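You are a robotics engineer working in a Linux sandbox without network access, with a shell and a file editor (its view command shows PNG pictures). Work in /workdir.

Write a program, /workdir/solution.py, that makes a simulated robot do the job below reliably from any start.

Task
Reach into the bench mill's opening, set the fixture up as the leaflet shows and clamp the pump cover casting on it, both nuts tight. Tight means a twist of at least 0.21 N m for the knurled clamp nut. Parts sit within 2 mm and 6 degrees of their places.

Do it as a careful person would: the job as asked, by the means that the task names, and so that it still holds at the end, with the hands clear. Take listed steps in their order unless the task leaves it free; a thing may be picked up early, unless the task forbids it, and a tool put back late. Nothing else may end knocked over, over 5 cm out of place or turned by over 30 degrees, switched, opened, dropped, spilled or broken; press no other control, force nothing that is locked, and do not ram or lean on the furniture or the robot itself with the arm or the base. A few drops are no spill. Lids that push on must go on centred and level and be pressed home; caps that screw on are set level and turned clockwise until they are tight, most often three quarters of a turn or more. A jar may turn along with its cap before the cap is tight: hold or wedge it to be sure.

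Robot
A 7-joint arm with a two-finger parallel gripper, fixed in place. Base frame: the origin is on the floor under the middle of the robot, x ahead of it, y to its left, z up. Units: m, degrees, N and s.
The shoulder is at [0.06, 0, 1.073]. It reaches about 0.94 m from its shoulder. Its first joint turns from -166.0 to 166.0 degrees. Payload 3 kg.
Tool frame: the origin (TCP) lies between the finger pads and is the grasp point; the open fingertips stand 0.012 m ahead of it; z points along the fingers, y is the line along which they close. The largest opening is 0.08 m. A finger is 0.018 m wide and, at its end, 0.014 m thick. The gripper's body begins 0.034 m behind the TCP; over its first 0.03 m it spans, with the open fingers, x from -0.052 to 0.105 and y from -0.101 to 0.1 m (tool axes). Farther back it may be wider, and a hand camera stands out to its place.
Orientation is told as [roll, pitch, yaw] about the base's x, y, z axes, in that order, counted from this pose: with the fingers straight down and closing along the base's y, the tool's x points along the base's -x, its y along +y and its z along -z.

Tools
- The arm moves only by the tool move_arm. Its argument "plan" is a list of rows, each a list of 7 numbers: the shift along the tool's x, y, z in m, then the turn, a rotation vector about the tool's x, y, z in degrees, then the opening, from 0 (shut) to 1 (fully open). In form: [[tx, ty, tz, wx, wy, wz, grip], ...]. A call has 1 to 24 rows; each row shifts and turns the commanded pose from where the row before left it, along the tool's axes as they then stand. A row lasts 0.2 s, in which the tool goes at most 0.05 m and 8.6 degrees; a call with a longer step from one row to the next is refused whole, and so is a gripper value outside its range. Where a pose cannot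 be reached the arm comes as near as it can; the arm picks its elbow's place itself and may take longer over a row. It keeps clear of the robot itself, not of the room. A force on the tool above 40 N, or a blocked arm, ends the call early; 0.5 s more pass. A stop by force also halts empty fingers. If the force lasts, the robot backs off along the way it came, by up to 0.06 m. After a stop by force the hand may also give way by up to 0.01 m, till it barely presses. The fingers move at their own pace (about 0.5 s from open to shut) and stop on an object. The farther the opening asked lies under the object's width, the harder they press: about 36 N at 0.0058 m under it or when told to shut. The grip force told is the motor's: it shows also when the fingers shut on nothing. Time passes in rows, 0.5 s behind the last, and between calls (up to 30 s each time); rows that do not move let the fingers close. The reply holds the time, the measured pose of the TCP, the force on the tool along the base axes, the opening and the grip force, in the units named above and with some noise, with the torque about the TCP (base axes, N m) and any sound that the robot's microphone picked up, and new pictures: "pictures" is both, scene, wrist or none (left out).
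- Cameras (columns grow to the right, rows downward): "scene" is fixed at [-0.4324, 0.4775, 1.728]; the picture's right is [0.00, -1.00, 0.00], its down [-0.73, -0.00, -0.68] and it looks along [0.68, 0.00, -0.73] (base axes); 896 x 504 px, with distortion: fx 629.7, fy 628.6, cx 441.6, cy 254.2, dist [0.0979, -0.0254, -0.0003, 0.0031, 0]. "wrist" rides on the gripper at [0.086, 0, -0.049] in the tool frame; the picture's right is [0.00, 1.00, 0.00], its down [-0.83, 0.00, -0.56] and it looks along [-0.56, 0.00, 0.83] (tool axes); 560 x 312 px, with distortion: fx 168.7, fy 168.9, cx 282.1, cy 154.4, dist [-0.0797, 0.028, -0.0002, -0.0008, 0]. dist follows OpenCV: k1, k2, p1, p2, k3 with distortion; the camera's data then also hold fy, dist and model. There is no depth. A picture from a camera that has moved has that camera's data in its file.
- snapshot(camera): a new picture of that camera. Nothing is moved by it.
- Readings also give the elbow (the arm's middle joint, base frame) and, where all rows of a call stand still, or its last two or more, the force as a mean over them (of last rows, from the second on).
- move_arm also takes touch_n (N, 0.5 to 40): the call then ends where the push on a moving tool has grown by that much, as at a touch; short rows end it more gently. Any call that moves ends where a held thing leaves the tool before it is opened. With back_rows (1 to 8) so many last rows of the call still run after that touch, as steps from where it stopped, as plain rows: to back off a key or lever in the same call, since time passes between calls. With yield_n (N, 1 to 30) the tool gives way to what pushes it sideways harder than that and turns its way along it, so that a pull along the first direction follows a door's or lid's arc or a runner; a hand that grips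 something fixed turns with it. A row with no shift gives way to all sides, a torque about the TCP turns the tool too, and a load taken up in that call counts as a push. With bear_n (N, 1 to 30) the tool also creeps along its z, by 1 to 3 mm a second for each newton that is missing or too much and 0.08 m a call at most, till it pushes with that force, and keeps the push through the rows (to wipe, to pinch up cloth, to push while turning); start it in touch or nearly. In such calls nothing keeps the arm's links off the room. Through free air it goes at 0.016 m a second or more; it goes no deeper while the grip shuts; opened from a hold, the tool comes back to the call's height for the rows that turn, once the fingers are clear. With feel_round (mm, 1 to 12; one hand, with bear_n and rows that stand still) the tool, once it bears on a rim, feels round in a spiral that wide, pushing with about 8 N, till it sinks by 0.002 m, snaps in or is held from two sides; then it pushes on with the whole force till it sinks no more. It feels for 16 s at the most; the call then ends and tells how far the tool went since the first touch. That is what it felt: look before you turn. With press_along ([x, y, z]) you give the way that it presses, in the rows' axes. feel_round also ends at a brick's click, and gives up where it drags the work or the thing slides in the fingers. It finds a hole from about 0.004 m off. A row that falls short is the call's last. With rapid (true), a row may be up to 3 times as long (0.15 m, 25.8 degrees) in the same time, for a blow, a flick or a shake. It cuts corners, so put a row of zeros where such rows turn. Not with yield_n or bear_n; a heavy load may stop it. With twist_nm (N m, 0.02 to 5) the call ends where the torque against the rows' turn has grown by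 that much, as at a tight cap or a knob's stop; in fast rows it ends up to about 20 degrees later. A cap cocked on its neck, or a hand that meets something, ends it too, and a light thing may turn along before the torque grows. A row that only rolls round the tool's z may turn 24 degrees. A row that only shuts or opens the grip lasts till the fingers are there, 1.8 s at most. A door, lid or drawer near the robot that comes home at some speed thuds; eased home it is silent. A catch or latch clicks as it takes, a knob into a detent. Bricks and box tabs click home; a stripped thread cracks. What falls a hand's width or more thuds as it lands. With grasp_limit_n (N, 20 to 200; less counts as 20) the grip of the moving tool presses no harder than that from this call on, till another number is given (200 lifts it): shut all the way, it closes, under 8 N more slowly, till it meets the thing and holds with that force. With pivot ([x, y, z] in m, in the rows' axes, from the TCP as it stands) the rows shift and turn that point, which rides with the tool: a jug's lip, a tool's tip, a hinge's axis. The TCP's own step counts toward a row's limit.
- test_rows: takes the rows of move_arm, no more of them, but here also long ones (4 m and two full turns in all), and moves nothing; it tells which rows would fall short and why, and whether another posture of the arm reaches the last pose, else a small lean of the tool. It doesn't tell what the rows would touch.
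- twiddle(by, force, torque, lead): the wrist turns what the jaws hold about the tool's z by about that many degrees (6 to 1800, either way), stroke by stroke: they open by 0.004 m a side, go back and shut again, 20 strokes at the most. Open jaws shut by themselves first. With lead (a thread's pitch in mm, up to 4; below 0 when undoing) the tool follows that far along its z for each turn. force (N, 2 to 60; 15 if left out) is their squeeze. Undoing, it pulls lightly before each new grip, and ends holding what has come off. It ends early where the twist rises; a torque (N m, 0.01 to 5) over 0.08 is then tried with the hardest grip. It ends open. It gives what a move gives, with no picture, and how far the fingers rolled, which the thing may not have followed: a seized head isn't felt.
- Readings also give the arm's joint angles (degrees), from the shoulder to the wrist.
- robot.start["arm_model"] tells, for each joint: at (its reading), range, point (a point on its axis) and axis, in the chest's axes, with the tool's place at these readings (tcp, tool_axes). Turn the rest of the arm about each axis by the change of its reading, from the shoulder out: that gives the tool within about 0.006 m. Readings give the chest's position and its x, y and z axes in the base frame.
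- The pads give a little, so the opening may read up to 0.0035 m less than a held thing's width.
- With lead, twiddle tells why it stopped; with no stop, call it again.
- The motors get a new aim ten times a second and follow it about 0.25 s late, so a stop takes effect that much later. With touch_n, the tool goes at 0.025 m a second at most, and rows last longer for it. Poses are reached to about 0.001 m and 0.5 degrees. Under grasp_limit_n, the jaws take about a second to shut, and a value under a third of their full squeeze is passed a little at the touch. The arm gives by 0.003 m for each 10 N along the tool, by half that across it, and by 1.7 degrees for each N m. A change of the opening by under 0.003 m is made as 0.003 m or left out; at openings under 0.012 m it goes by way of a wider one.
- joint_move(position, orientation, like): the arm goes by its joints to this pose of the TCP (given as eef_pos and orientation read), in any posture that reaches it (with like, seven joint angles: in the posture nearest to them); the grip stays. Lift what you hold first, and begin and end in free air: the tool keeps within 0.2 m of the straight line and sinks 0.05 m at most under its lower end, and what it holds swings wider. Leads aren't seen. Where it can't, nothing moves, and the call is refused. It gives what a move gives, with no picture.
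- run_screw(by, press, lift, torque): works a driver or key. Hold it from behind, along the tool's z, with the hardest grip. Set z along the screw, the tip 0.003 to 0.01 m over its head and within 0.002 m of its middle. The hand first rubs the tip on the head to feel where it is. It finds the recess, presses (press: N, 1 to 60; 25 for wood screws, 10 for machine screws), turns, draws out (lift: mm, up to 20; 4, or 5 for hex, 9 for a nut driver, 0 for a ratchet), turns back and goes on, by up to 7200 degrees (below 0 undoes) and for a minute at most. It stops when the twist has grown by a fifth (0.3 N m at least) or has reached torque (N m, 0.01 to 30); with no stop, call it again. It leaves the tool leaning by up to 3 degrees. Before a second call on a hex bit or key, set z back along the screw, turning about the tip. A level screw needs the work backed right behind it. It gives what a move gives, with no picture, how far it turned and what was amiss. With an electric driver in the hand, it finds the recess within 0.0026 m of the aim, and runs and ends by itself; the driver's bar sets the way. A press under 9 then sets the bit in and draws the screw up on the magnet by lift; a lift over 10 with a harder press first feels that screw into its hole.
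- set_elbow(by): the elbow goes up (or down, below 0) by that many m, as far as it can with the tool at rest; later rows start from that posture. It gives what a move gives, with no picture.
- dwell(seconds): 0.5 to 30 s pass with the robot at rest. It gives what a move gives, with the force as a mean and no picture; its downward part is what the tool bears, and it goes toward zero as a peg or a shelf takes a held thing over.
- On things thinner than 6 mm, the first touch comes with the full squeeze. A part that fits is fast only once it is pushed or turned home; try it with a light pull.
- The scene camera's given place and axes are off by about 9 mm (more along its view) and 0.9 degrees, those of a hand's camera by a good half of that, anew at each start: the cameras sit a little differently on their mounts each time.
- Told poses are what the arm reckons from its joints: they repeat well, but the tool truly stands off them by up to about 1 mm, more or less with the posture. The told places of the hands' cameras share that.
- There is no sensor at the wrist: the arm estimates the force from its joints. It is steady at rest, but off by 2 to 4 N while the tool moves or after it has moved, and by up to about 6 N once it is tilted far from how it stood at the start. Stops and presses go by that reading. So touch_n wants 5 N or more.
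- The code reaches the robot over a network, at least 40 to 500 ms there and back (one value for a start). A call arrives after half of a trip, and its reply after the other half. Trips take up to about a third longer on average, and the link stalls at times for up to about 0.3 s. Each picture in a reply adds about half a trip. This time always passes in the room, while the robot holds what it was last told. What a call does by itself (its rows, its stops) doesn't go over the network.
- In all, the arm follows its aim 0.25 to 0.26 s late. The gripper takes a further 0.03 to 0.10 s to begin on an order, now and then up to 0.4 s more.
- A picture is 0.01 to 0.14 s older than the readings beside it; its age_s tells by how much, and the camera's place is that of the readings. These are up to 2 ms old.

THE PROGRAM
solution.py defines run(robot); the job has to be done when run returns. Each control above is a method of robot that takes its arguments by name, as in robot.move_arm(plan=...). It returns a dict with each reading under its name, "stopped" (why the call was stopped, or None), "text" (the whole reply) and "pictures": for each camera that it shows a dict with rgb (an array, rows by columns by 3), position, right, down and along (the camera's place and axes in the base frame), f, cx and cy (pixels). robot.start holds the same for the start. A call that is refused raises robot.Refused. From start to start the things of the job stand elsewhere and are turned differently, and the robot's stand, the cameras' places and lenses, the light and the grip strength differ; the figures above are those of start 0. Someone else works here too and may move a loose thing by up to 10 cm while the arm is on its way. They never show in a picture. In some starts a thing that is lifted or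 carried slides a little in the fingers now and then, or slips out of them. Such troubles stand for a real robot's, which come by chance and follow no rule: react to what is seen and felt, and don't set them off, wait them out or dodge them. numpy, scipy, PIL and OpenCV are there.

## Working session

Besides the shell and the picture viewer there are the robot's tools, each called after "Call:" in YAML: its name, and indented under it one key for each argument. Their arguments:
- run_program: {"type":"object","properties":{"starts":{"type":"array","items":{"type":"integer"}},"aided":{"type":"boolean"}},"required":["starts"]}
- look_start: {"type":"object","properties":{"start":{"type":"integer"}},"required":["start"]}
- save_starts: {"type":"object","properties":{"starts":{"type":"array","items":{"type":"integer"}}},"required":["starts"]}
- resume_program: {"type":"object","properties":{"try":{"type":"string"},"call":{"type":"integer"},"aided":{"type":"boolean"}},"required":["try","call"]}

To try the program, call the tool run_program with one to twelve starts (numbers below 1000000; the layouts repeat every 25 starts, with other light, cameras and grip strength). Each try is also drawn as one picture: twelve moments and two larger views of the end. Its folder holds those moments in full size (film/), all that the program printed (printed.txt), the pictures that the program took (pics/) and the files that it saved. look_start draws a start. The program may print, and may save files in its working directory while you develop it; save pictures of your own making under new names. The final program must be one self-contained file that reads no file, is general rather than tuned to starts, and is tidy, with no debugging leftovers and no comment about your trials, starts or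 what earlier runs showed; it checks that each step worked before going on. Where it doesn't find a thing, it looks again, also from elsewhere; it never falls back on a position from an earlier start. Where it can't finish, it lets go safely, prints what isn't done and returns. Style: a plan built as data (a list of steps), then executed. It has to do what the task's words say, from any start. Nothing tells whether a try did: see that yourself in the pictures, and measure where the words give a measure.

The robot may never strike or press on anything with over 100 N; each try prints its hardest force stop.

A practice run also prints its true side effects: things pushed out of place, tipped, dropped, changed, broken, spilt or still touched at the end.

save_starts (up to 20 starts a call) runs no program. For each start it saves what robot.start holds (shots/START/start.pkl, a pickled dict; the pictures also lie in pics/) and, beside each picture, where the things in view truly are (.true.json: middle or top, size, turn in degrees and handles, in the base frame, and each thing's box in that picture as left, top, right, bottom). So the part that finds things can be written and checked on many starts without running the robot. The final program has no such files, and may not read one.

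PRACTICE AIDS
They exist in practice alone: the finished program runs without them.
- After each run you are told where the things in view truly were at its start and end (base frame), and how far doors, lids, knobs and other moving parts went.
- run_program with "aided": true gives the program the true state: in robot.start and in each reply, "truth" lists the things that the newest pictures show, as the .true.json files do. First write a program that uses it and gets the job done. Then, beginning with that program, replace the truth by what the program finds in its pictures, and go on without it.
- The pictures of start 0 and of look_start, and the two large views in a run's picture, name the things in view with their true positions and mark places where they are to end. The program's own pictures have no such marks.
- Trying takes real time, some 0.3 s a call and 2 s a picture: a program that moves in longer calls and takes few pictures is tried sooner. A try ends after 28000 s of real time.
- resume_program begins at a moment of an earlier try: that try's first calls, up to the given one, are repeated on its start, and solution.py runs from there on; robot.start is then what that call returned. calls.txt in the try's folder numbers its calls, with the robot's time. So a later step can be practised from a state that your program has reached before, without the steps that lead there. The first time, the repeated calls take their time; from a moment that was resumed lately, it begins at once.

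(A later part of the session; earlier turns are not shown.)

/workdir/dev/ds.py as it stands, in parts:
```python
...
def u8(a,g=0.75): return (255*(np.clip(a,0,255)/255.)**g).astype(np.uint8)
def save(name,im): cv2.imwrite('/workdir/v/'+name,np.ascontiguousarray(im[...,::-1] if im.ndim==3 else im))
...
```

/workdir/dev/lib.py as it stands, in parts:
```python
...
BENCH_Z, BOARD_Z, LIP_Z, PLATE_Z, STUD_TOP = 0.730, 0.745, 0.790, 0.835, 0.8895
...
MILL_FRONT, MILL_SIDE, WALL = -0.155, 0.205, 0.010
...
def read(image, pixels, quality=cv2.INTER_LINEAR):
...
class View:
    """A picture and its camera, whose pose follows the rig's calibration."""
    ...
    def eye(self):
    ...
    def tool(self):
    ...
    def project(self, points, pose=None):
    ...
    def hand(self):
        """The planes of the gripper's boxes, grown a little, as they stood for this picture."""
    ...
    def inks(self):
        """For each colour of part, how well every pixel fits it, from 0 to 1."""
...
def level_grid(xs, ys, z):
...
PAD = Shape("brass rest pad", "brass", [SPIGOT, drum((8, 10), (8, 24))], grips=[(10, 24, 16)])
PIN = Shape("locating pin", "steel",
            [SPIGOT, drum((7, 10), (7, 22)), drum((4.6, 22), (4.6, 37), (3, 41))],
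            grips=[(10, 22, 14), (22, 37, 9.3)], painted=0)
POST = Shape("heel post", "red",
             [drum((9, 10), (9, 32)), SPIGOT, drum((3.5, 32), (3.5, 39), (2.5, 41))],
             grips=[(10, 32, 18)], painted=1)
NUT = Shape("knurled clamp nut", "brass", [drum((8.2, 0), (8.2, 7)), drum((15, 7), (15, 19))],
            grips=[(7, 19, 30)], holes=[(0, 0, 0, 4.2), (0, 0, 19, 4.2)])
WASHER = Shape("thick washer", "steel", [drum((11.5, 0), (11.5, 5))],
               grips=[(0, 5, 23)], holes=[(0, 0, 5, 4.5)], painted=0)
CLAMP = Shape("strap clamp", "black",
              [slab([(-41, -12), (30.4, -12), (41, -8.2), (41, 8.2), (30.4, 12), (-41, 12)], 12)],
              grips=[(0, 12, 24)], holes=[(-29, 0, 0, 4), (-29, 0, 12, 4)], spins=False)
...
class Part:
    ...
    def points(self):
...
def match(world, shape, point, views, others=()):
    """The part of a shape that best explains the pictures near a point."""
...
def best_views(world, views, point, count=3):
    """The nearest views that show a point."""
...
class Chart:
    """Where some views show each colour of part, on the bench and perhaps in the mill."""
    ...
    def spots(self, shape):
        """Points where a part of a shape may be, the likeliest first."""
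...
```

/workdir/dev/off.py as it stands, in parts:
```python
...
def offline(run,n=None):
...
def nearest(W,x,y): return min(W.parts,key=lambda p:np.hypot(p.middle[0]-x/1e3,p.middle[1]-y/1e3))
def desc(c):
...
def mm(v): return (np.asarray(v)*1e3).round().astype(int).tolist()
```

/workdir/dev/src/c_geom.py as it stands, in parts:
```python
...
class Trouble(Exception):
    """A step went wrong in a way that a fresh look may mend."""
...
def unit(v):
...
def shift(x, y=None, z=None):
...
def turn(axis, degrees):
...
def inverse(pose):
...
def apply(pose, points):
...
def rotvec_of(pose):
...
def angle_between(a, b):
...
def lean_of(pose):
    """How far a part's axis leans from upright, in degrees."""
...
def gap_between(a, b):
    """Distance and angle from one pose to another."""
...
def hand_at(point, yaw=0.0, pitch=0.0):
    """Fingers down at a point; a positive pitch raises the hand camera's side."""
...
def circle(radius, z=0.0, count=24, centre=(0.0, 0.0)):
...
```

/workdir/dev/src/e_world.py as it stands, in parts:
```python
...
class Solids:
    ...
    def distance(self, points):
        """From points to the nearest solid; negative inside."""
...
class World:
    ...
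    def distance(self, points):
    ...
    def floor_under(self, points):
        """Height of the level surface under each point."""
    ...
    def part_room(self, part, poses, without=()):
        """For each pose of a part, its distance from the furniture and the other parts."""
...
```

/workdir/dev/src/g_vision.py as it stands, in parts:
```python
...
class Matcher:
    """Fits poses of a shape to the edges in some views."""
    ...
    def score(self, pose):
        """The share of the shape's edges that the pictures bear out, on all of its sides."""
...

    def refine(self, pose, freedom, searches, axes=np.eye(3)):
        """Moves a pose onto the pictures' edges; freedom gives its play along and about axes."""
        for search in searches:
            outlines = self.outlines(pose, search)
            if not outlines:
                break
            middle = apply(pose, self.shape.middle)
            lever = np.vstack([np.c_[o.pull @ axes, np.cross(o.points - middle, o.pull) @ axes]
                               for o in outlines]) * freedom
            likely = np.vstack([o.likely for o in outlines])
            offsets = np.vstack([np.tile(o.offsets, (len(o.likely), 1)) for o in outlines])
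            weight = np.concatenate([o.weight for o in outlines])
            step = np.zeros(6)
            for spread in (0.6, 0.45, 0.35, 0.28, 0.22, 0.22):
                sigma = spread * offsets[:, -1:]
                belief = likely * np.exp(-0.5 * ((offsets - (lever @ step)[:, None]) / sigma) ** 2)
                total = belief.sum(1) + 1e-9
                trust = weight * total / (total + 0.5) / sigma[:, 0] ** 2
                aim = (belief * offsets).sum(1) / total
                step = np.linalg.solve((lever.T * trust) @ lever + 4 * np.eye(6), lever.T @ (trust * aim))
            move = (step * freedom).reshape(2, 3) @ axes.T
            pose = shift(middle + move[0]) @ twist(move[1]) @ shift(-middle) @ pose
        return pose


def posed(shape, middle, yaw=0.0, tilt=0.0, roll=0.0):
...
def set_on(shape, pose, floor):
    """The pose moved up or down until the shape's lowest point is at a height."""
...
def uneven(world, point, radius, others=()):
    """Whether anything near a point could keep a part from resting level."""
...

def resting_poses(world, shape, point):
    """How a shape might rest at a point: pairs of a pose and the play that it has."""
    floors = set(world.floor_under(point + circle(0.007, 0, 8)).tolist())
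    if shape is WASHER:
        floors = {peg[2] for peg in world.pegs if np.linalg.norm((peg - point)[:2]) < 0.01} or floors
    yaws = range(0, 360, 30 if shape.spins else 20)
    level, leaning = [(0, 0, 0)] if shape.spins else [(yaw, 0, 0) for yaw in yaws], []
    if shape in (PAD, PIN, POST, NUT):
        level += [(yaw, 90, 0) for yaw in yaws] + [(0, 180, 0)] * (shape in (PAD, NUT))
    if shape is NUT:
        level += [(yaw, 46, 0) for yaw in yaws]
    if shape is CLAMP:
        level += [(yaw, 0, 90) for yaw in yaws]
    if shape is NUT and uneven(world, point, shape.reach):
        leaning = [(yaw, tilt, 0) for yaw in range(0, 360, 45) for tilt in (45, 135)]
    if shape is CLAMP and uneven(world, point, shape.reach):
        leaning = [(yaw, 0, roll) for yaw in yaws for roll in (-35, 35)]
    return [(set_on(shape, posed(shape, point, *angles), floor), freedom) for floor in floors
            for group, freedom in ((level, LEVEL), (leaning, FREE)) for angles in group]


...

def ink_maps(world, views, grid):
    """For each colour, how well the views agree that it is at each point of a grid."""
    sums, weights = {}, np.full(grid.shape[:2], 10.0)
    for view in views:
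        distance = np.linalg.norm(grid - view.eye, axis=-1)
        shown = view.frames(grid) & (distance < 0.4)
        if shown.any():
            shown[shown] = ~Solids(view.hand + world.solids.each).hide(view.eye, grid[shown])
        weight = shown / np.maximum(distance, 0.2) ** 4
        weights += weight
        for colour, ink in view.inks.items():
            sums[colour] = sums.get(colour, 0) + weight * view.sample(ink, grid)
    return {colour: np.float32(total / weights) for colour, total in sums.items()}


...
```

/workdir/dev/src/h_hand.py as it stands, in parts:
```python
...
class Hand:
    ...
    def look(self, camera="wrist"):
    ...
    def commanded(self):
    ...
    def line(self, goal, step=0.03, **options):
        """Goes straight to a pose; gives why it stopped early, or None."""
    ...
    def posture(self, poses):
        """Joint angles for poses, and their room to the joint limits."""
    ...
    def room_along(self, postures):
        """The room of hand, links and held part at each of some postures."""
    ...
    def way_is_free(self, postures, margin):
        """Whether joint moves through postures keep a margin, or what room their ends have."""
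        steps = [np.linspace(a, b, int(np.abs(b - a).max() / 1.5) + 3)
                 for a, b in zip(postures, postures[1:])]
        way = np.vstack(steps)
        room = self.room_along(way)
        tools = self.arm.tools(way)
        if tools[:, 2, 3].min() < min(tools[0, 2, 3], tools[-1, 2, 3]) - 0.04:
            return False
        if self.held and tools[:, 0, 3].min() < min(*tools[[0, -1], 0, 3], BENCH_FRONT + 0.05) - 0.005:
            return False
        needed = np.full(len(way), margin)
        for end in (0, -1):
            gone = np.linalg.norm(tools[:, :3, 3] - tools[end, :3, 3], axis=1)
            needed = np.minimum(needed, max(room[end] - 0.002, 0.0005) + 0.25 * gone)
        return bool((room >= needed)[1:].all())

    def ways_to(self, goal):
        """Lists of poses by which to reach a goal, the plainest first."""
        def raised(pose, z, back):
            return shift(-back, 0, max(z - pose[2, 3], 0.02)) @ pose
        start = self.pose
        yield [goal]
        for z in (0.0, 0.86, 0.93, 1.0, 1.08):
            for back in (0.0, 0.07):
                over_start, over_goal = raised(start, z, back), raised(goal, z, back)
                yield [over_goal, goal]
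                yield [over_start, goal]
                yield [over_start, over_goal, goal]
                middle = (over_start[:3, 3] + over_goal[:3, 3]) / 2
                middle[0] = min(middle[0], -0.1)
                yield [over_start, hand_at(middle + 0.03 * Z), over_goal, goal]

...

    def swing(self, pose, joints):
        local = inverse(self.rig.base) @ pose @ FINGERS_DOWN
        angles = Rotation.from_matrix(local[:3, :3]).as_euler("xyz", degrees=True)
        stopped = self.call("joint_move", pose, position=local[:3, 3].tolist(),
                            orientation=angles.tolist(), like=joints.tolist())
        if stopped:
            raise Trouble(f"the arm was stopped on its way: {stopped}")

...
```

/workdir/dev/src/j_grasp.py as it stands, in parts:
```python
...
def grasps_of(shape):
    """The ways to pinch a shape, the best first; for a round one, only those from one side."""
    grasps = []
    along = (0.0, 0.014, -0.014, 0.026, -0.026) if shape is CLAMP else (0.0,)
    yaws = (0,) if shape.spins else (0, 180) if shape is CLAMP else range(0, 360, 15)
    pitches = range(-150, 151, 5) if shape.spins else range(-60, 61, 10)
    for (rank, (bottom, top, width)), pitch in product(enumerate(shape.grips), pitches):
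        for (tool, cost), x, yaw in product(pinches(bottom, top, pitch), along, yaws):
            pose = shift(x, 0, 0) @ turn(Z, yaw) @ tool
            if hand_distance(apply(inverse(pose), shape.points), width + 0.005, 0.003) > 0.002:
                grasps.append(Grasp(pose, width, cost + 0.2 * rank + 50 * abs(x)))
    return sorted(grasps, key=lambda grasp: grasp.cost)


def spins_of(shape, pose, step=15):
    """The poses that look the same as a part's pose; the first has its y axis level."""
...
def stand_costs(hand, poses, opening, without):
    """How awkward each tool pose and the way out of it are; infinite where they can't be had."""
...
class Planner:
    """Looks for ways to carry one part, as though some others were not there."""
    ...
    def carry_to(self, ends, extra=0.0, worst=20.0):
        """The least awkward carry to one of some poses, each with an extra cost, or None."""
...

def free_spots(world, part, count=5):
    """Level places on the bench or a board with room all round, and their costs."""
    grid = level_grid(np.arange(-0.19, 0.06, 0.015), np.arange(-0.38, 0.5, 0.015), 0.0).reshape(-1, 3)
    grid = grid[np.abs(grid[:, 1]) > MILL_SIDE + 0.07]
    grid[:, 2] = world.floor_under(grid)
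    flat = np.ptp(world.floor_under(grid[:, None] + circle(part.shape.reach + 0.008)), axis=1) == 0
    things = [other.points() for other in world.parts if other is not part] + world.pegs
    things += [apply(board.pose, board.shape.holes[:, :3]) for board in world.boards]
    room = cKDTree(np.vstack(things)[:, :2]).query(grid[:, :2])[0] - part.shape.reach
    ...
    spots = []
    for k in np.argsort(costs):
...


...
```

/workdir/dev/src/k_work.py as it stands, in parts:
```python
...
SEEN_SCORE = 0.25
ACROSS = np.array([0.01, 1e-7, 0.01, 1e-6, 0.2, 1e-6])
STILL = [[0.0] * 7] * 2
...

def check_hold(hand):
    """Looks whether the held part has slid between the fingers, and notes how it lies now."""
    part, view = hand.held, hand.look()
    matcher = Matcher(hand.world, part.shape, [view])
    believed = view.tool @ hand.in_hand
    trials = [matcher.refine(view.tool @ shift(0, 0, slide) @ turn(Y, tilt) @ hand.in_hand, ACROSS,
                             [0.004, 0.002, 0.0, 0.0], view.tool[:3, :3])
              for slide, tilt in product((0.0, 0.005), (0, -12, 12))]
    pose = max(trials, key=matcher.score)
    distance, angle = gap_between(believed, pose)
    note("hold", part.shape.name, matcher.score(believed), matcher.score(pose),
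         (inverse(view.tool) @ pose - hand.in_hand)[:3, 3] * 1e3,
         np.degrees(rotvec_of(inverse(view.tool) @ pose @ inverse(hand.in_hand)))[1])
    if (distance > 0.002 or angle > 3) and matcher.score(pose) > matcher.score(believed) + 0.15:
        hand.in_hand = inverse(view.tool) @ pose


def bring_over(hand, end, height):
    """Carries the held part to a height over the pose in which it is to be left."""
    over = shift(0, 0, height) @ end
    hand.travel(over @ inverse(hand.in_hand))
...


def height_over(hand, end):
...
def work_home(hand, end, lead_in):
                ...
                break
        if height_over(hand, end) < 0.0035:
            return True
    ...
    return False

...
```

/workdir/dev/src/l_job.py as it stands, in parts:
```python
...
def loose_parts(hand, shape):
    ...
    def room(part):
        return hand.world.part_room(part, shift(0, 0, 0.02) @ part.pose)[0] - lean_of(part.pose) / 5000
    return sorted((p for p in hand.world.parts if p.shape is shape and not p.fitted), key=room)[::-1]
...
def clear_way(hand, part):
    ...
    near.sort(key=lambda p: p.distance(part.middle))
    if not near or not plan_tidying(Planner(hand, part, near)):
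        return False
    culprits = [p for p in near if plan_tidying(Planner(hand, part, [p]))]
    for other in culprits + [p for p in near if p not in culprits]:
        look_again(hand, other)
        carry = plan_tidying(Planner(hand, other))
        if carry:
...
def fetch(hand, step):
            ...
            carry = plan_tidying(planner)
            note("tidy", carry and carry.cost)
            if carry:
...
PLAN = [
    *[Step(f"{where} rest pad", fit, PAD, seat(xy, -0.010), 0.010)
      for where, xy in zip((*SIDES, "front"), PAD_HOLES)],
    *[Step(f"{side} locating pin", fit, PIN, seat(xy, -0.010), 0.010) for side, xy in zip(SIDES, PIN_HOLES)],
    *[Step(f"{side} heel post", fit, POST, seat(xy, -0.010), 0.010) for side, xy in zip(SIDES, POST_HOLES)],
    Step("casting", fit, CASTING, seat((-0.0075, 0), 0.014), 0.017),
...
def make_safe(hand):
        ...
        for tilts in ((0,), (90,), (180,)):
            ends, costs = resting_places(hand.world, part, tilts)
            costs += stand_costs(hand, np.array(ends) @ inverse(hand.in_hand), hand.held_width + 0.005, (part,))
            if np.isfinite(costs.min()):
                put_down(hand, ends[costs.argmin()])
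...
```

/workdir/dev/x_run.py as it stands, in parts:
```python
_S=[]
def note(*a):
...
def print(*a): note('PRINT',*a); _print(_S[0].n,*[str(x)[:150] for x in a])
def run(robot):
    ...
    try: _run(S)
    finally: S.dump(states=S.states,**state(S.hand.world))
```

View /workdir/v/a.png

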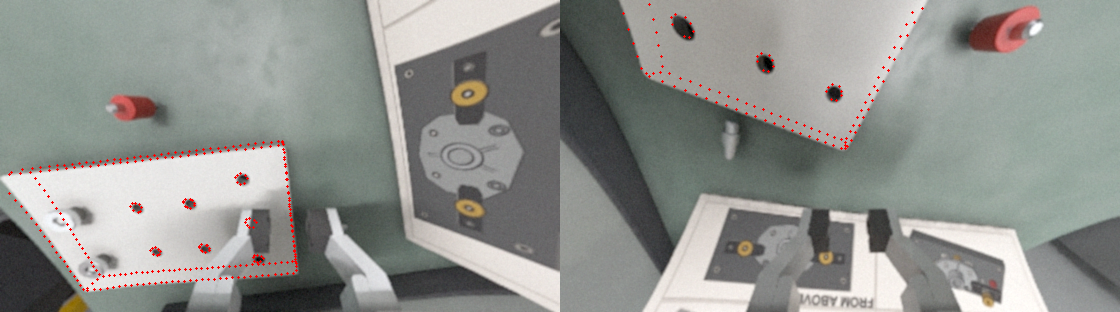

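```bash
cd /workdir/dev; cat > /tmp/t.py <<'EOF'
import sys; sys.path.insert(0,'/workdir/dev')
from off import *
from t_fit import draw
h,W,V,D=offline('014_start103',272); W.parts=[p for p in W.parts if p.shape is not PIN]
ks=sorted(V); print(ks[:70])
vs=[V[k] for k in ks[5:17]]; C=Chart(W,vs,False); T=np.array([0.071,0.301,0.737])
pts=C.spots(PIN); print([mm(p[:2]) for p in pts[:14]])
ims=[]
for p in pts[:11]:
    m=match(W,PIN,p,best_views(W,vs,p),W.parts); print(mm(p[:2]),mm(m.middle),round(lean_of(m.pose)),round(m.score,2),round(float(W.distance(m.points()).min())*1e3,1))
ink=np.uint8(np.clip(C.inks['steel']*400,0,255))[::-1,::-1]; ink=cv2.resize(ink,None,fx=3,fy=3,interpolation=cv2.INTER_NEAREST)
for v in best_views(W,vs,T,4): c=v.project(T); ims.append(u8(cv2.resize(cv2.getRectSubPix(v.rgb,(60,60),tuple(map(float,c))),(300,300),interpolation=cv2.INTER_CUBIC)))
save('a.png',np.vstack([np.dstack([ink]*3)[:,:1200],np.hstack(ims)]))
EOF
python /tmp/t.py
```

```text
[2, 4, 6, 8, 10, 12, 14, 16, 21, 23, 28, 30, 32, 34, 36, 38, 40, 45, 50, 53, 58, 60, 62, 67, 70, 73, 75, 77, 79, 82, 87, 91, 96, 99, 101, 103, 105, 108, 110, 113, 118, 120, 122, 127, 129, 131, 133, 135, 139, 141, 143, 145, 147, 149, 151, 153, 155, 157, 162, 164, 166, 168, 170, 175, 180, 184, 186, 191, 195, 197]
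[[-137, 452], [55, 302], [154, 305], [157, 269], [136, 443], [-203, 413], [124, 527], [40, 395], [-212, 266], [-83, -385], [-227, -241], [28, 254], [88, 299], [-221, -382]]
[-137, 452] [-137, 452, 751] 0 0.46 0.0
[55, 302] [48, 302, 737] 90 0.3 -7.5
[154, 305] [151, 306, 751] 0 0.2 0.0
[157, 269] [161, 272, 750] 0 0.28 0.0
[136, 443] [134, 442, 751] 0 0.28 0.0
[-203, 413] [-202, 404, 737] 90 0.35 -7.0
[124, 527] [120, 524, 750] 0 0.16 0.0
[40, 395] [37, 382, 737] 90 0.31 -7.3
[-212, 266] [-211, 284, 737] 90 0.56 -7.3
[-83, -385] [-90, -383, 737] 90 0.31 -7.3
[-227, -241] [-221, -242, 737] 90 0.36 -7.3
```

View /workdir/v/a.png

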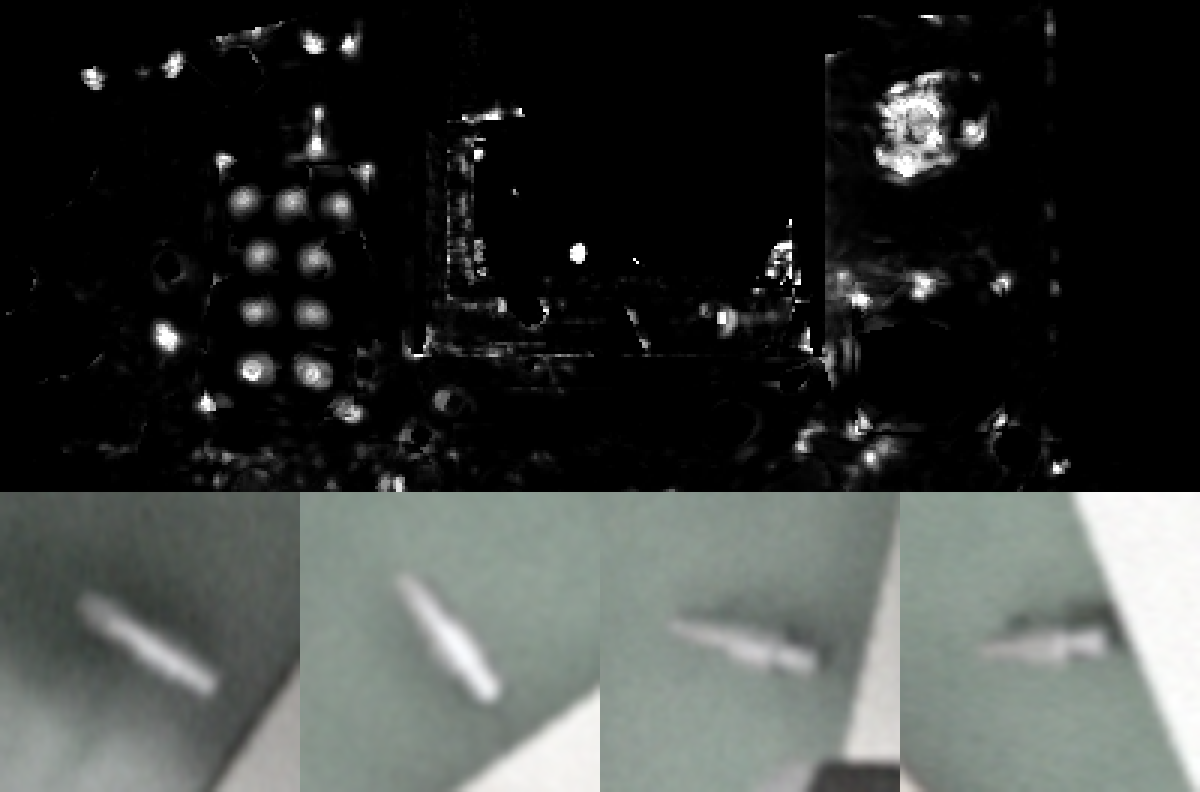

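```bash
cd /workdir/dev; ./lg 014_start111 183 213; ./lg 014_start106 203 247 140 | grep -v "^... J"
```

```text
   # plan brass rest pad [-168.22,152.36,742.24] 6.9 0.7 4.61
184 {plan: 1} p=[-179.5,153.1,783.3] o=[-0.0,0.2,0.1] F=[-0.0,1.0,1.2] gap=24.8 
185 J p=[-179.5,153.1,803.0] o=[-0.0,0.2,0.1] F=[0.8,0.2,1.3] gap=24.8 
186 J p=[-176.7,152.8,842.4] o=[-0.0,0.1,0.1] F=[-1.2,0.9,0.8] gap=24.8 
187 J p=[-174.0,151.6,820.7] o=[0.2,21.9,-176.2] F=[0.6,-0.6,-0.7] gap=24.8 
188 J p=[-173.8,151.8,800.5] o=[0.3,21.9,-176.3] F=[0.1,0.0,2.0] gap=24.8 
   # PRINT front rest pad: the brass rest pad does not lie as it did
190 {plan: 1} p=[-173.9,151.8,800.6] o=[0.3,21.9,-176.2] F=[-0.1,-0.3,1.8] gap=24.8 
191 {plan: 6,touch_n: 15} p=[-173.9,151.8,830.3] o=[0.3,21.9,-176.3] F=[1.8,0.6,-1.5] gap=24.8 
192 J p=[-219.4,151.9,839.6] o=[0.0,-0.1,-179.9] F=[1.1,1.6,-0.4] gap=24.8 
193 J p=[-219.1,152.1,819.2] o=[0.0,-0.2,-179.9] F=[0.4,0.8,1.7] gap=24.8 
195 J p=[-219.1,151.9,839.5] o=[0.0,-0.1,-179.9] F=[1.1,0.7,-0.2] gap=24.8 
196 J p=[-145.6,171.6,830.4] o=[0.1,-15.0,40.0] F=[0.7,1.0,0.5] gap=24.8 
   # plan brass rest pad [-169.32,152.13,742.0] 0.0 0.54 3.82
198 {plan: 1} p=[-145.6,171.6,830.4] o=[0.1,-15.0,40.0] F=[0.6,0.8,0.4] gap=29.9 
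199 J p=[-144.9,171.0,850.1] o=[0.1,-15.0,40.0] F=[-0.7,-0.0,0.5] gap=29.9 
200 J p=[-161.9,161.9,865.9] o=[-0.0,0.1,-0.2] F=[1.6,0.0,0.1] gap=29.9 
201 J p=[-177.6,153.0,820.8] o=[-0.1,-14.9,-4.3] F=[1.2,0.8,0.9] gap=29.9 
202 J p=[-176.9,152.6,801.6] o=[-0.1,-14.9,-4.3] F=[1.0,0.4,1.7] gap=29.9 
204 {plan: 1,touch_n: 8} p=[-176.7,152.6,781.3] o=[-0.1,-14.9,-3.8] F=[-0.6,0.4,1.3] gap=29.9 
205 {plan: 9,touch_n: 7} p=[-176.2,152.7,756.0] o=[-0.2,-14.9,-3.8] F=[1.1,0.4,0.5] gap=29.9 
206 {plan: 1} p=[-176.4,152.8,756.1] o=[-0.1,-14.9,-3.3] F=[0.8,0.4,-0.2] gap=15.0 
207 {plan: 3} p=[-176.6,152.5,786.1] o=[-0.1,-14.8,-3.3] F=[0.6,0.6,-0.4] gap=15.0 
   # PRINT front rest pad: no free way for the arm
208 {plan: 5,touch_n: 15} p=[-176.9,152.9,806.4] o=[-0.1,-14.9,-3.3] F=[1.1,1.1,-0.8] gap=15.0 
209 J p=[-177.6,152.7,860.3] o=[-0.1,-14.9,-3.3] F=[1.4,0.1,-0.7] gap=15.0 
210 J p=[-196.9,489.6,860.3] o=[-0.2,-14.8,-0.3] F=[0.4,0.0,-0.3] gap=15.0 
211 J p=[-197.8,489.5,776.4] o=[-0.2,-14.8,-0.3] F=[0.2,-0.2,0.7] gap=15.0 
   # hold brass rest pad 0.59 0.76 [-3.83,-0.0,2.48] -1.12
213 {plan: 1,touch_n: 8} p=[-201.6,490.2,778.1] o=[-0.0,-13.9,-0.4] F=[-0.6,-0.4,0.0] gap=15.0 
   # hold locating pin 0.34 0.44 [2.27,0.0,0.37] 12.99
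204 {plan: 1,touch_n: 8} p=[-193.2,444.9,790.5] o=[0.2,2.6,-0.1] F=[1.1,-0.5,-1.2] gap=9.0 
205 {plan: 13,touch_n: 6} p=[-193.3,445.1,767.0] o=[0.2,2.6,0.0] F=[0.0,-1.0,-0.5] gap=9.0 
206 {plan: 1} p=[-193.3,445.1,767.0] o=[0.2,2.6,0.0] F=[-0.1,-0.9,-0.2] gap=21.0 
207 {plan: 5} p=[-193.5,444.5,811.7] o=[0.2,2.6,-0.1] F=[-1.0,-1.7,-1.6] gap=21.0 
   # plan locating pin [-197.27,445.3,750.5] 0.0 0.61 0.97
212 {plan: 1} p=[-182.5,455.8,810.2] o=[0.0,0.1,99.9] F=[-0.1,-1.6,-1.1] gap=27.0 
215 {plan: 1,touch_n: 8} p=[-198.0,445.1,791.4] o=[-0.1,-0.3,1.8] F=[-0.2,-1.9,-1.7] gap=27.0 
216 {plan: 9,touch_n: 7} p=[-197.3,445.0,766.0] o=[-0.1,-0.3,1.8] F=[-0.3,-0.3,0.4] gap=27.0 
217 {plan: 1} p=[-197.3,445.0,766.1] o=[-0.1,-0.3,1.8] F=[-0.4,-0.3,0.6] gap=8.9 
218 {plan: 4} p=[-197.3,445.4,795.8] o=[-0.1,-0.3,1.8] F=[0.1,-0.8,-4.3] gap=8.9 
   # hold locating pin 0.31 0.49 [-7.73,0.0,9.97] 8.84
224 {plan: 2,touch_n: 8} p=[-51.4,-36.1,891.5] o=[-0.1,-9.0,-0.1] F=[-1.6,-1.6,-1.0] gap=8.9 
225 {plan: 12,touch_n: 6} p=[-51.0,-36.1,873.0] o=[-0.1,-8.9,-0.1] F=[-1.1,-1.0,-0.7] gap=8.9 STOP 11 touch
226 {plan: 2,bear_n: 10,feel_round: 3,pa} p=[-51.5,-39.5,872.1] o=[-0.1,-9.3,-1.1] F=[0.4,-0.7,5.1] gap=8.9 
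227 {plan: 1} p=[-51.7,-39.5,872.2] o=[-0.1,-9.3,-1.2] F=[0.1,-0.6,0.1] gap=20.9 
228 {plan: 5} p=[-52.4,-38.8,913.4] o=[-0.1,-9.3,0.1] F=[-0.7,-2.5,-1.1] gap=20.9 
   # seat locating pin 0.23 2.75 3.38
   # seat locating pin 0.28 2.67 6.08
   # seat locating pin 0.15 1.25 2.32
   # PRINT right locating pin: the locating pin does not sit in its place
235 {plan: 1} p=[-35.7,-44.9,903.1] o=[0.1,-14.9,0.1] F=[-0.3,-2.0,-0.4] gap=20.9 
236 {plan: 6,touch_n: 15} p=[-35.8,-45.0,932.2] o=[0.1,-14.9,0.1] F=[0.6,-1.1,-2.5] gap=20.9 
   # plan locating pin [-43.12,-36.43,842.0] 90.0 0.34 9.35
241 {plan: 1} p=[-40.2,-52.2,911.5] o=[0.1,-0.1,-59.8] F=[0.1,0.2,-0.2] gap=17.9 
244 {plan: 1,touch_n: 8} p=[-61.8,-40.2,875.3] o=[-0.1,-25.0,13.8] F=[-0.8,-3.0,0.1] gap=17.9 
245 {plan: 9,touch_n: 7} p=[-62.8,-40.2,850.5] o=[-0.0,-25.0,13.8] F=[-0.3,-2.0,1.5] gap=17.9 
246 {plan: 1} p=[-62.9,-40.0,850.6] o=[-0.0,-25.0,13.8] F=[-0.3,-1.7,1.6] gap=12.5 
   # PRINT right locating pin: the fingers did not close on the locating pin as they should
247 {plan: 1} p=[-62.9,-40.0,850.6] o=[-0.0,-25.0,13.8] F=[-0.4,-1.8,1.4] gap=20.5 
```

```bash
cd /workdir/dev; cat > ed.py <<'EOF'
def sub(p,a,b):
    p='/workdir/dev/src/'+p; s=open(p).read(); assert s.count(a)==1,(p,s.count(a),a); open(p,'w').write(s.replace(a,b))
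def span(p,a,b,new):
    """replace from the start of a up to the start of b (None: to the end)"""
    p='/workdir/dev/src/'+p; s=open(p).read(); i=s.index(a); j=len(s) if b is None else s.index(b,i+1); open(p,'w').write(s[:i]+new+s[j:])
EOF
python - <<'EOF'
from ed import *
sub('g_vision.py','''    def refine(self, pose, freedom, searches, axes=np.eye(3)):
        """Moves a pose onto the pictures' edges; freedom gives its play along and about axes."""
''','''    def refine(self, pose, freedom, searches, axes=np.eye(3), pivot=None):
        """Moves a pose onto the pictures' edges; freedom gives its play along and about axes."""
''')
sub('g_vision.py','''            middle = apply(pose, self.shape.middle)
            lever''','''            middle = apply(pose, self.shape.middle if pivot is None else pivot)
            lever''')
span('g_vision.py','def resting_poses(','def ink_maps(','''def misfit(world, shape, pose):
    """How far a pose sinks into the furniture or floats over it."""
    lowest = float(world.distance(apply(pose, shape.points)).min())
    on_peg = shape is WASHER and any(np.linalg.norm(peg - pose[:3, 3]) < 0.004 for peg in world.pegs)
    return 0.0 if on_peg else abs(lowest)


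def resting_poses(world, shape, point):
    """How a shape might rest at a point: pairs of a pose and the play that it has."""
    floors = set(world.floor_under(point + circle(0.007, 0, 8)).tolist())
    if shape is WASHER:
        floors = {peg[2] for peg in world.pegs if np.linalg.norm((peg - point)[:2]) < 0.01} or floors
    yaws = range(0, 360, 30 if shape.spins else 20)
    level, leaning = [(0, 0, 0)] if shape.spins else [(yaw, 0, 0) for yaw in yaws], []
    if shape in (PAD, PIN, POST, NUT):
        level += [(yaw, 90, 0) for yaw in yaws] + [(0, 180, 0)] * (shape in (PAD, NUT))
    if shape is NUT:
        level += [(yaw, 46, 0) for yaw in yaws]
    if shape is CLAMP:
        level += [(yaw, 0, 90) for yaw in yaws]
    if shape is NUT and uneven(world, point, shape.reach):
        leaning = [(yaw, tilt, 0) for yaw in range(0, 360, 45) for tilt in (45, 135)]
    if shape is CLAMP and uneven(world, point, shape.reach):
        leaning = [(yaw, 0, roll) for yaw in yaws for roll in (-35, 35)]
    poses = [(set_on(shape, posed(shape, point, *angles), floor), freedom) for floor in floors
             for group, freedom in ((level, LEVEL), (leaning, FREE)) for angles in group]
    if shape is PIN:
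        poses += [(pose @ shift(0, 0, along), freedom) for pose, freedom in poses
                  for along in (-0.013, 0.013) if lean_of(pose) > 45]
    return poses


def match(world, shape, point, views, others=()):
    """The part of a shape that best explains the pictures near a point."""
    matcher = Matcher(world, shape, views, [part for part in others if part.distance(point) < 0.08])

    def rated(pose, level, leeway=0.0025):
        return Part(shape, pose, matcher.score(pose) - 50 * max(0, misfit(world, shape, pose) - leeway), level)

    wide = max(0.007, shape.reach / 2.5)
    trials = [rated(matcher.refine(pose, freedom, [wide, wide / 2]), freedom is LEVEL, 0.006)
              for pose, freedom in resting_poses(world, shape, point)]
    found = []
    for trial in sorted(trials, key=lambda part: -part.score)[:4]:
        pose = matcher.refine(trial.pose, LEVEL if trial.level else FREE, [wide, 0.003, 0.0])
        if trial.level:
            found.append(rated(pose, True))
        if shape is not WASHER and uneven(world, apply(pose, shape.middle), shape.reach, others):
            found.append(rated(matcher.refine(pose, FREE, [0.006, 0.003, 0.0, 0.0]), False))
    best = max(found, key=lambda part: part.score)
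    plain = [part for part in found if part.level and (part.score > best.score - 0.03 or (
        np.linalg.norm(part.middle - best.middle) < 0.003
        and angle_between(part.pose[:, 2], best.pose[:, 2]) < (10 if shape.spins else 3.5)))]
    return max(plain, key=lambda part: part.score, default=best)


''')
span('h_hand.py','    def ways_to(','    def swing(','''    def clear_of(self, pose):
        """The nearest pose straight over another at which the arm has room all round."""
        poses = np.array([shift(0, 0, up) @ pose for up in np.arange(0, 0.16, 0.015)])
        postures, limits = self.posture(poses)
        room = np.where(np.minimum.accumulate(limits) > 1, self.room_along(postures), -1)
        return poses[np.argmax(np.minimum(room, 0.011))]

    @staticmethod
    def ways_between(start, goal):
        """Lists of poses by which to go from one pose to another, the plainest first."""
        def raised(pose, z, back):
            return shift(-back, 0, max(z - pose[2, 3], 0.02)) @ pose
        yield [goal]
        for z, back in product((0.0, 0.86, 0.92, 0.98, 1.06), (0.0, 0.07)):
            over_start, over_goal = raised(start, z, back), raised(goal, z, back)
            yield [over_goal, goal]
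            yield [over_start, goal]
            yield [over_start, over_goal, goal]
            middle = (over_start[:3, 3] + over_goal[:3, 3]) / 2
            middle[0] = min(middle[0], -0.1)
            yield [over_start, hand_at(middle + 0.03 * Z), over_goal, goal]

    def travel(self, goal):
        """Goes through free air to a pose, in the elbow-up posture."""
        start, over_goal = self.clear_of(self.commanded), self.clear_of(goal)
        if start[2, 3] > self.commanded[2, 3] + 0.001 and self.line(start, step=0.015):
            raise Trouble("the arm was stopped on its way up")
        self.cross_to(over_goal)
        if over_goal[2, 3] > goal[2, 3] + 0.001 and self.line(goal, step=0.005, touch_n=10):
            raise Trouble("the arm was stopped on its way down")

    def cross_to(self, goal):
        refused = 0
        for margin, way in product((0.014, 0.006), self.ways_between(self.pose, goal)):
            postures, limits = self.posture(way)
            if refused < 6 and limits.min() > 0.5 and self.way_is_free([self.joints, *postures], margin):
                try:
                    for pose, joints in zip(way, postures):
                        self.swing(pose, joints)
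                    return
                except self.robot.Refused:
                    refused += 1
        raise Trouble("no free way for the arm")

''')
sub('h_hand.py','max(room[end] - 0.002, 0.0005) + 0.25 * gone','max(room[end] - 0.002, 0.0005) + 0.15 * gone')
sub('j_grasp.py','cost + 0.2 * rank','cost + 1.5 * rank')
span('j_grasp.py','def free_spots(',None,'''def free_spots(world, part):
    """Level places with room all round, some on the bench and some on the boards, with costs."""
    grid = level_grid(np.arange(-0.19, 0.08, 0.01), np.arange(-0.39, 0.49, 0.01), 0.0).reshape(-1, 3)
    grid = grid[np.abs(grid[:, 1]) > MILL_SIDE + 0.055]
    grid[:, 2] = world.floor_under(grid)
    flat = np.ptp(world.floor_under(grid[:, None] + circle(part.shape.reach + 0.006)), axis=1) == 0
    for board in world.boards:
        for hole in apply(board.pose, board.shape.holes[:, :3]):
            flat &= np.linalg.norm(grid - hole, axis=1) > 0.022
    things = np.vstack([other.points() for other in world.parts if other is not part] + world.pegs + [-X])
    room = cKDTree(things[:, :2]).query(grid[:, :2])[0] - part.shape.reach
    costs = 0.02 / np.maximum(room, 1e-4) + 2 * np.linalg.norm(grid - part.middle, axis=1)
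    spots = []
    for k in np.argsort(costs):
        alike = [spot for spot, _ in spots if spot[2] == grid[k, 2]]
        apart = all(np.linalg.norm(grid[k] - spot) > 0.06 for spot in alike)
        if flat[k] and room[k] > 0.008 and len(alike) < 4 and apart:
            spots.append((grid[k], costs[k]))
    return spots


def resting_places(hand, part, tilts):
    """Poses in which a part could be put down at some tilts and taken again, and their costs."""
    shape, poses, costs = part.shape, [], []
    for (spot, cost), yaw in product(free_spots(hand.world, part), range(0, 360, 30)):
        lying = 45 < tilts[0] < 135
        again = [hand_at(spot + 0.018 * Z, yaw + side, pitch) for side, pitch in
                 (((0, 50), (180, -33)) if lying else ((0, 0), (180, 0), (90, 0), (270, 0)))]
        cost += stand_costs(hand, np.array(again), shape.grips[0, 2] + 0.007, (part,)).min()
        for tilt in tilts if np.isfinite(cost) else ():
            pose = set_on(shape, posed(shape, spot, yaw, tilt), spot[2])
            sides = [pose, pose @ turn(Z, 180)] if tilt else [pose]
            poses += sides
            costs += [cost + abs(tilt - tilts[0]) / 4] * len(sides)
    return np.reshape(poses, (-1, 4, 4)), np.array(costs)


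def tilts_for(part):
    """Tilts at which to put a part down, from those that help most to the one that it has."""
    lean, choices = lean_of(part.pose), []
    if lean < 115:
        choices.append((0, 5) if part.shape.spins else (0,))
    if part.shape.spins and lean > 60:
        choices.append((90, 96) if lean > 115 else (90,))
    if part.shape is NUT and 25 < lean < 60:
        choices.append((46,))
    return choices + [(180,)] * (lean > 135)


def plan_tidying(planner, aside=False):
    """A carry that leaves a part in the open, as nearly upright as can be unless it only goes aside."""
    for tilts in tilts_for(planner.part)[::-1 if aside else 1]:
        carry = planner.carry_to(*resting_places(planner.hand, planner.part, tilts), worst=30.0)
        if carry:
            return carry
    return None


''')
span('k_work.py','def check_hold(','def bring_over(','''def check_hold(hand):
    """Looks whether the held part has slid or turned between the fingers, and notes how it lies."""
    part, view = hand.held, hand.look()
    matcher = Matcher(hand.world, part.shape, [view])
    believed, closing = view.tool @ hand.in_hand, view.tool[:3, 1]
    down = unit(closing * closing[2] - Z)
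    axes = np.c_[np.cross(closing, down), closing, down]
    pivot = apply(inverse(hand.in_hand), (0, 0, 0.007))
    trials = [shift(slide * down) @ believed @ shift(pivot) @ turn(hand.in_hand[1, :3], tilt) @ shift(-pivot)
              for slide, tilt in product((0.0, 0.004), (0, -12, 12))]
    pose = max((matcher.refine(pose, SLIDING, [0.003, 0.0, 0.0], axes, pivot) for pose in trials),
               key=matcher.score)
    slide, angle = (apply(pose, pivot) - apply(believed, pivot)) @ down, gap_between(believed, pose)[1]
    note("hold", part.shape.name, matcher.score(believed), matcher.score(pose), slide * 1e3,
         np.degrees(rotvec_of(inverse(view.tool) @ pose @ inverse(hand.in_hand)))[1])
    if (slide > 0.003 or angle > 6) and matcher.score(pose) > max(0.4, matcher.score(believed) + 0.2):
        hand.in_hand = inverse(view.tool) @ pose


''')
sub('k_work.py','ACROSS = np.array([0.01, 1e-7, 0.01, 1e-6, 0.2, 1e-6])','SLIDING = np.array([1e-7, 1e-7, 0.01, 1e-6, 0.2, 1e-6])')
sub('k_work.py','if height_over(hand, end) < 0.0035:','if height_over(hand, end) < min(lead_in - 0.004, 0.006):')
sub('l_job.py','''        return hand.world.part_room(part, shift(0, 0, 0.02) @ part.pose)[0] - lean_of(part.pose) / 5000''',
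'''        on_fixture = part.middle[2] > PLATE_Z
        return hand.world.part_room(part, shift(0, 0, 0.02) @ part.pose)[0] - lean_of(part.pose) / 5000 + on_fixture''')
sub('l_job.py','''    if not near or not plan_tidying(Planner(hand, part, near)):
        return False
    culprits = [p for p in near if plan_tidying(Planner(hand, part, [p]))]
''','''    if not near or not plan_tidying(Planner(hand, part, near), aside=True):
        return False
    culprits = [p for p in near if plan_tidying(Planner(hand, part, [p]), aside=True)]
''')
sub('l_job.py','''        carry = plan_tidying(Planner(hand, other))''','''        carry = plan_tidying(Planner(hand, other), aside=True)''')
sub('l_job.py','''resting_places(hand.world, part, tilts)
            costs += stand_costs(hand, np.array(ends) @ inverse(hand.in_hand), hand.held_width + 0.005, (part,))
            if np.isfinite(costs.min()):''','''resting_places(hand, part, tilts)
            costs += stand_costs(hand, ends @ inverse(hand.in_hand), hand.held_width + 0.005, (part,))
            if np.isfinite(costs).any():''')
sub('l_job.py','''note("tidy", carry and carry.cost)''','''note("tidy", carry and carry.cost, carry and lean_of(carry.end))''')
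EOF
cat >> x_run.py <<'EOF'
_hold=check_hold
def check_hold(h):
    S=_S[0]; b=h.in_hand; s=h.held.shape; _hold(h); v=View(S.pics[-1][1],h.rig); ts=[t for t in S.pics[-1][2] or [] if t['name']==s.name]
    S.__dict__.setdefault('holds',{})[S.n]=(s.name,b,h.in_hand)
    if ts:
        c=[apply(inverse(v.tool),apply(h.rig.base,t['centre']))-apply(b,s.middle) for t in ts]; k=np.argmin(np.linalg.norm(c,axis=1))
        note('truehold',c[k]*1e3,'tilt',ts[k]['tilt'],'believed',lean_of(v.tool@b),'UPDATED' if h.in_hand is not b else '')
EOF
sed -i 's/finally: S.dump(states=S.states,/finally: S.dump(holds=S.__dict__.get("holds"),states=S.states,/' x_run.py
python build.py x_log.py x_run.py; cat > /tmp/t.py <<'EOF'
import sys; sys.path.insert(0,'/workdir/dev')
from off import *
h,W,V,D=offline('014_start103',272); W.parts=[p for p in W.parts if p.shape is not PIN]
ks=sorted(V); vs=[V[k] for k in ks[5:17]]; C=Chart(W,vs,False)
for p in C.spots(PIN)[:11]:
    t=time.time(); m=match(W,PIN,p,best_views(W,vs,p),W.parts); print(mm(p[:2]),mm(m.middle),round(lean_of(m.pose)),round(m.score,2),round(time.time()-t,1),end=' | ')
print()
for run,xy in (('014_start106',(-14,533)),('014_start107',(-16,219)),('014_start108',(-45,0))):
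    h,W,V,D=offline(run); p=nearest(W,*xy); t=time.time(); P=Planner(h,p); c=plan_tidying(P); print(run,desc(c),round(time.time()-t))
    if c:
        p.pose=c.end; t=time.time(); st=[s for s in PLAN if s.shape is p.shape][-1]; print('   then',desc(Planner(h,p).carry_to(spins_of(p.shape,st.seat))),round(time.time()-t)); print('   or',desc(plan_tidying(Planner(h,p))),round(time.time()-t))
EOF
python /tmp/t.py
```

```text
[-137, 452] [-137, 452, 751] 0 0.46 0.6 | [55, 302] [72, 300, 737] 90 0.21 0.6 | [154, 305] [157, 286, 737] 90 0.21 0.6 | [157, 269] [159, 277, 737] 90 0.3 0.6 | [136, 443] [134, 442, 751] 0 0.28 0.6 | [-203, 413] [-203, 395, 737] 90 0.31 1.1 | [124, 527] [120, 524, 750] 0 0.16 0.5 | [40, 395] [23, 394, 737] 90 0.18 1.1 | [-212, 266] [-211, 284, 737] 90 0.32 1.1 | [-83, -385] [-90, -383, 737] 90 0.07 1.1 | [-227, -241] [-221, -242, 737] 90 0.12 1.0 | 
014_start106 cost 8.2 (grasp 6.4) take ([-15, 531, 747], [-0.0, 15.0, 61.0]) leave ([2, 480, 747], [0.0, 15.0, 180.0]) lean 90 19
   then cost 5.3 (grasp 3.8) take ([-8, 480, 747], [-0.0, 50.0, 180.0]) leave ([-6, -122, 853], [0.0, -40.0, 45.0]) lean 0 1
   or cost 5.8 (grasp 3.8) take ([-8, 480, 747], [-0.0, 50.0, 180.0]) leave ([-8, 480, 758], [0.0, -40.0, 0.0]) lean 0 7
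014_start107 cost 14.2 (grasp 10.8) take ([-16, 224, 746], [0.0, 25.0, 94.0]) leave ([-43, 375, 761], [0.0, 25.0, 120.0]) lean 90 4
   then None 7
   or cost 7.4 (grasp 4.8) take ([-35, 361, 761], [0.0, -35.0, 120.0]) leave ([-34, 377, 768], [-0.0, 55.0, 120.0]) lean 0 14
014_start108 cost 10.5 (grasp 8.2) take ([-31, 0, 851], [0.0, 5.0, 179.0]) leave ([-100, -270, 761], [0.0, 5.0, 90.0]) lean 90 9
   then cost 7.9 (grasp 5.7) take ([-100, -284, 761], [0.0, -35.0, 90.0]) leave ([-52, 4, 851], [0.0, 55.0, 150.0]) lean 0 3
   or cost 6.4 (grasp 3.8) take ([-100, -278, 761], [-0.0, 50.0, -90.0]) leave ([-147, -324, 766], [-0.0, -40.0, 30.0]) lean 0 7
```

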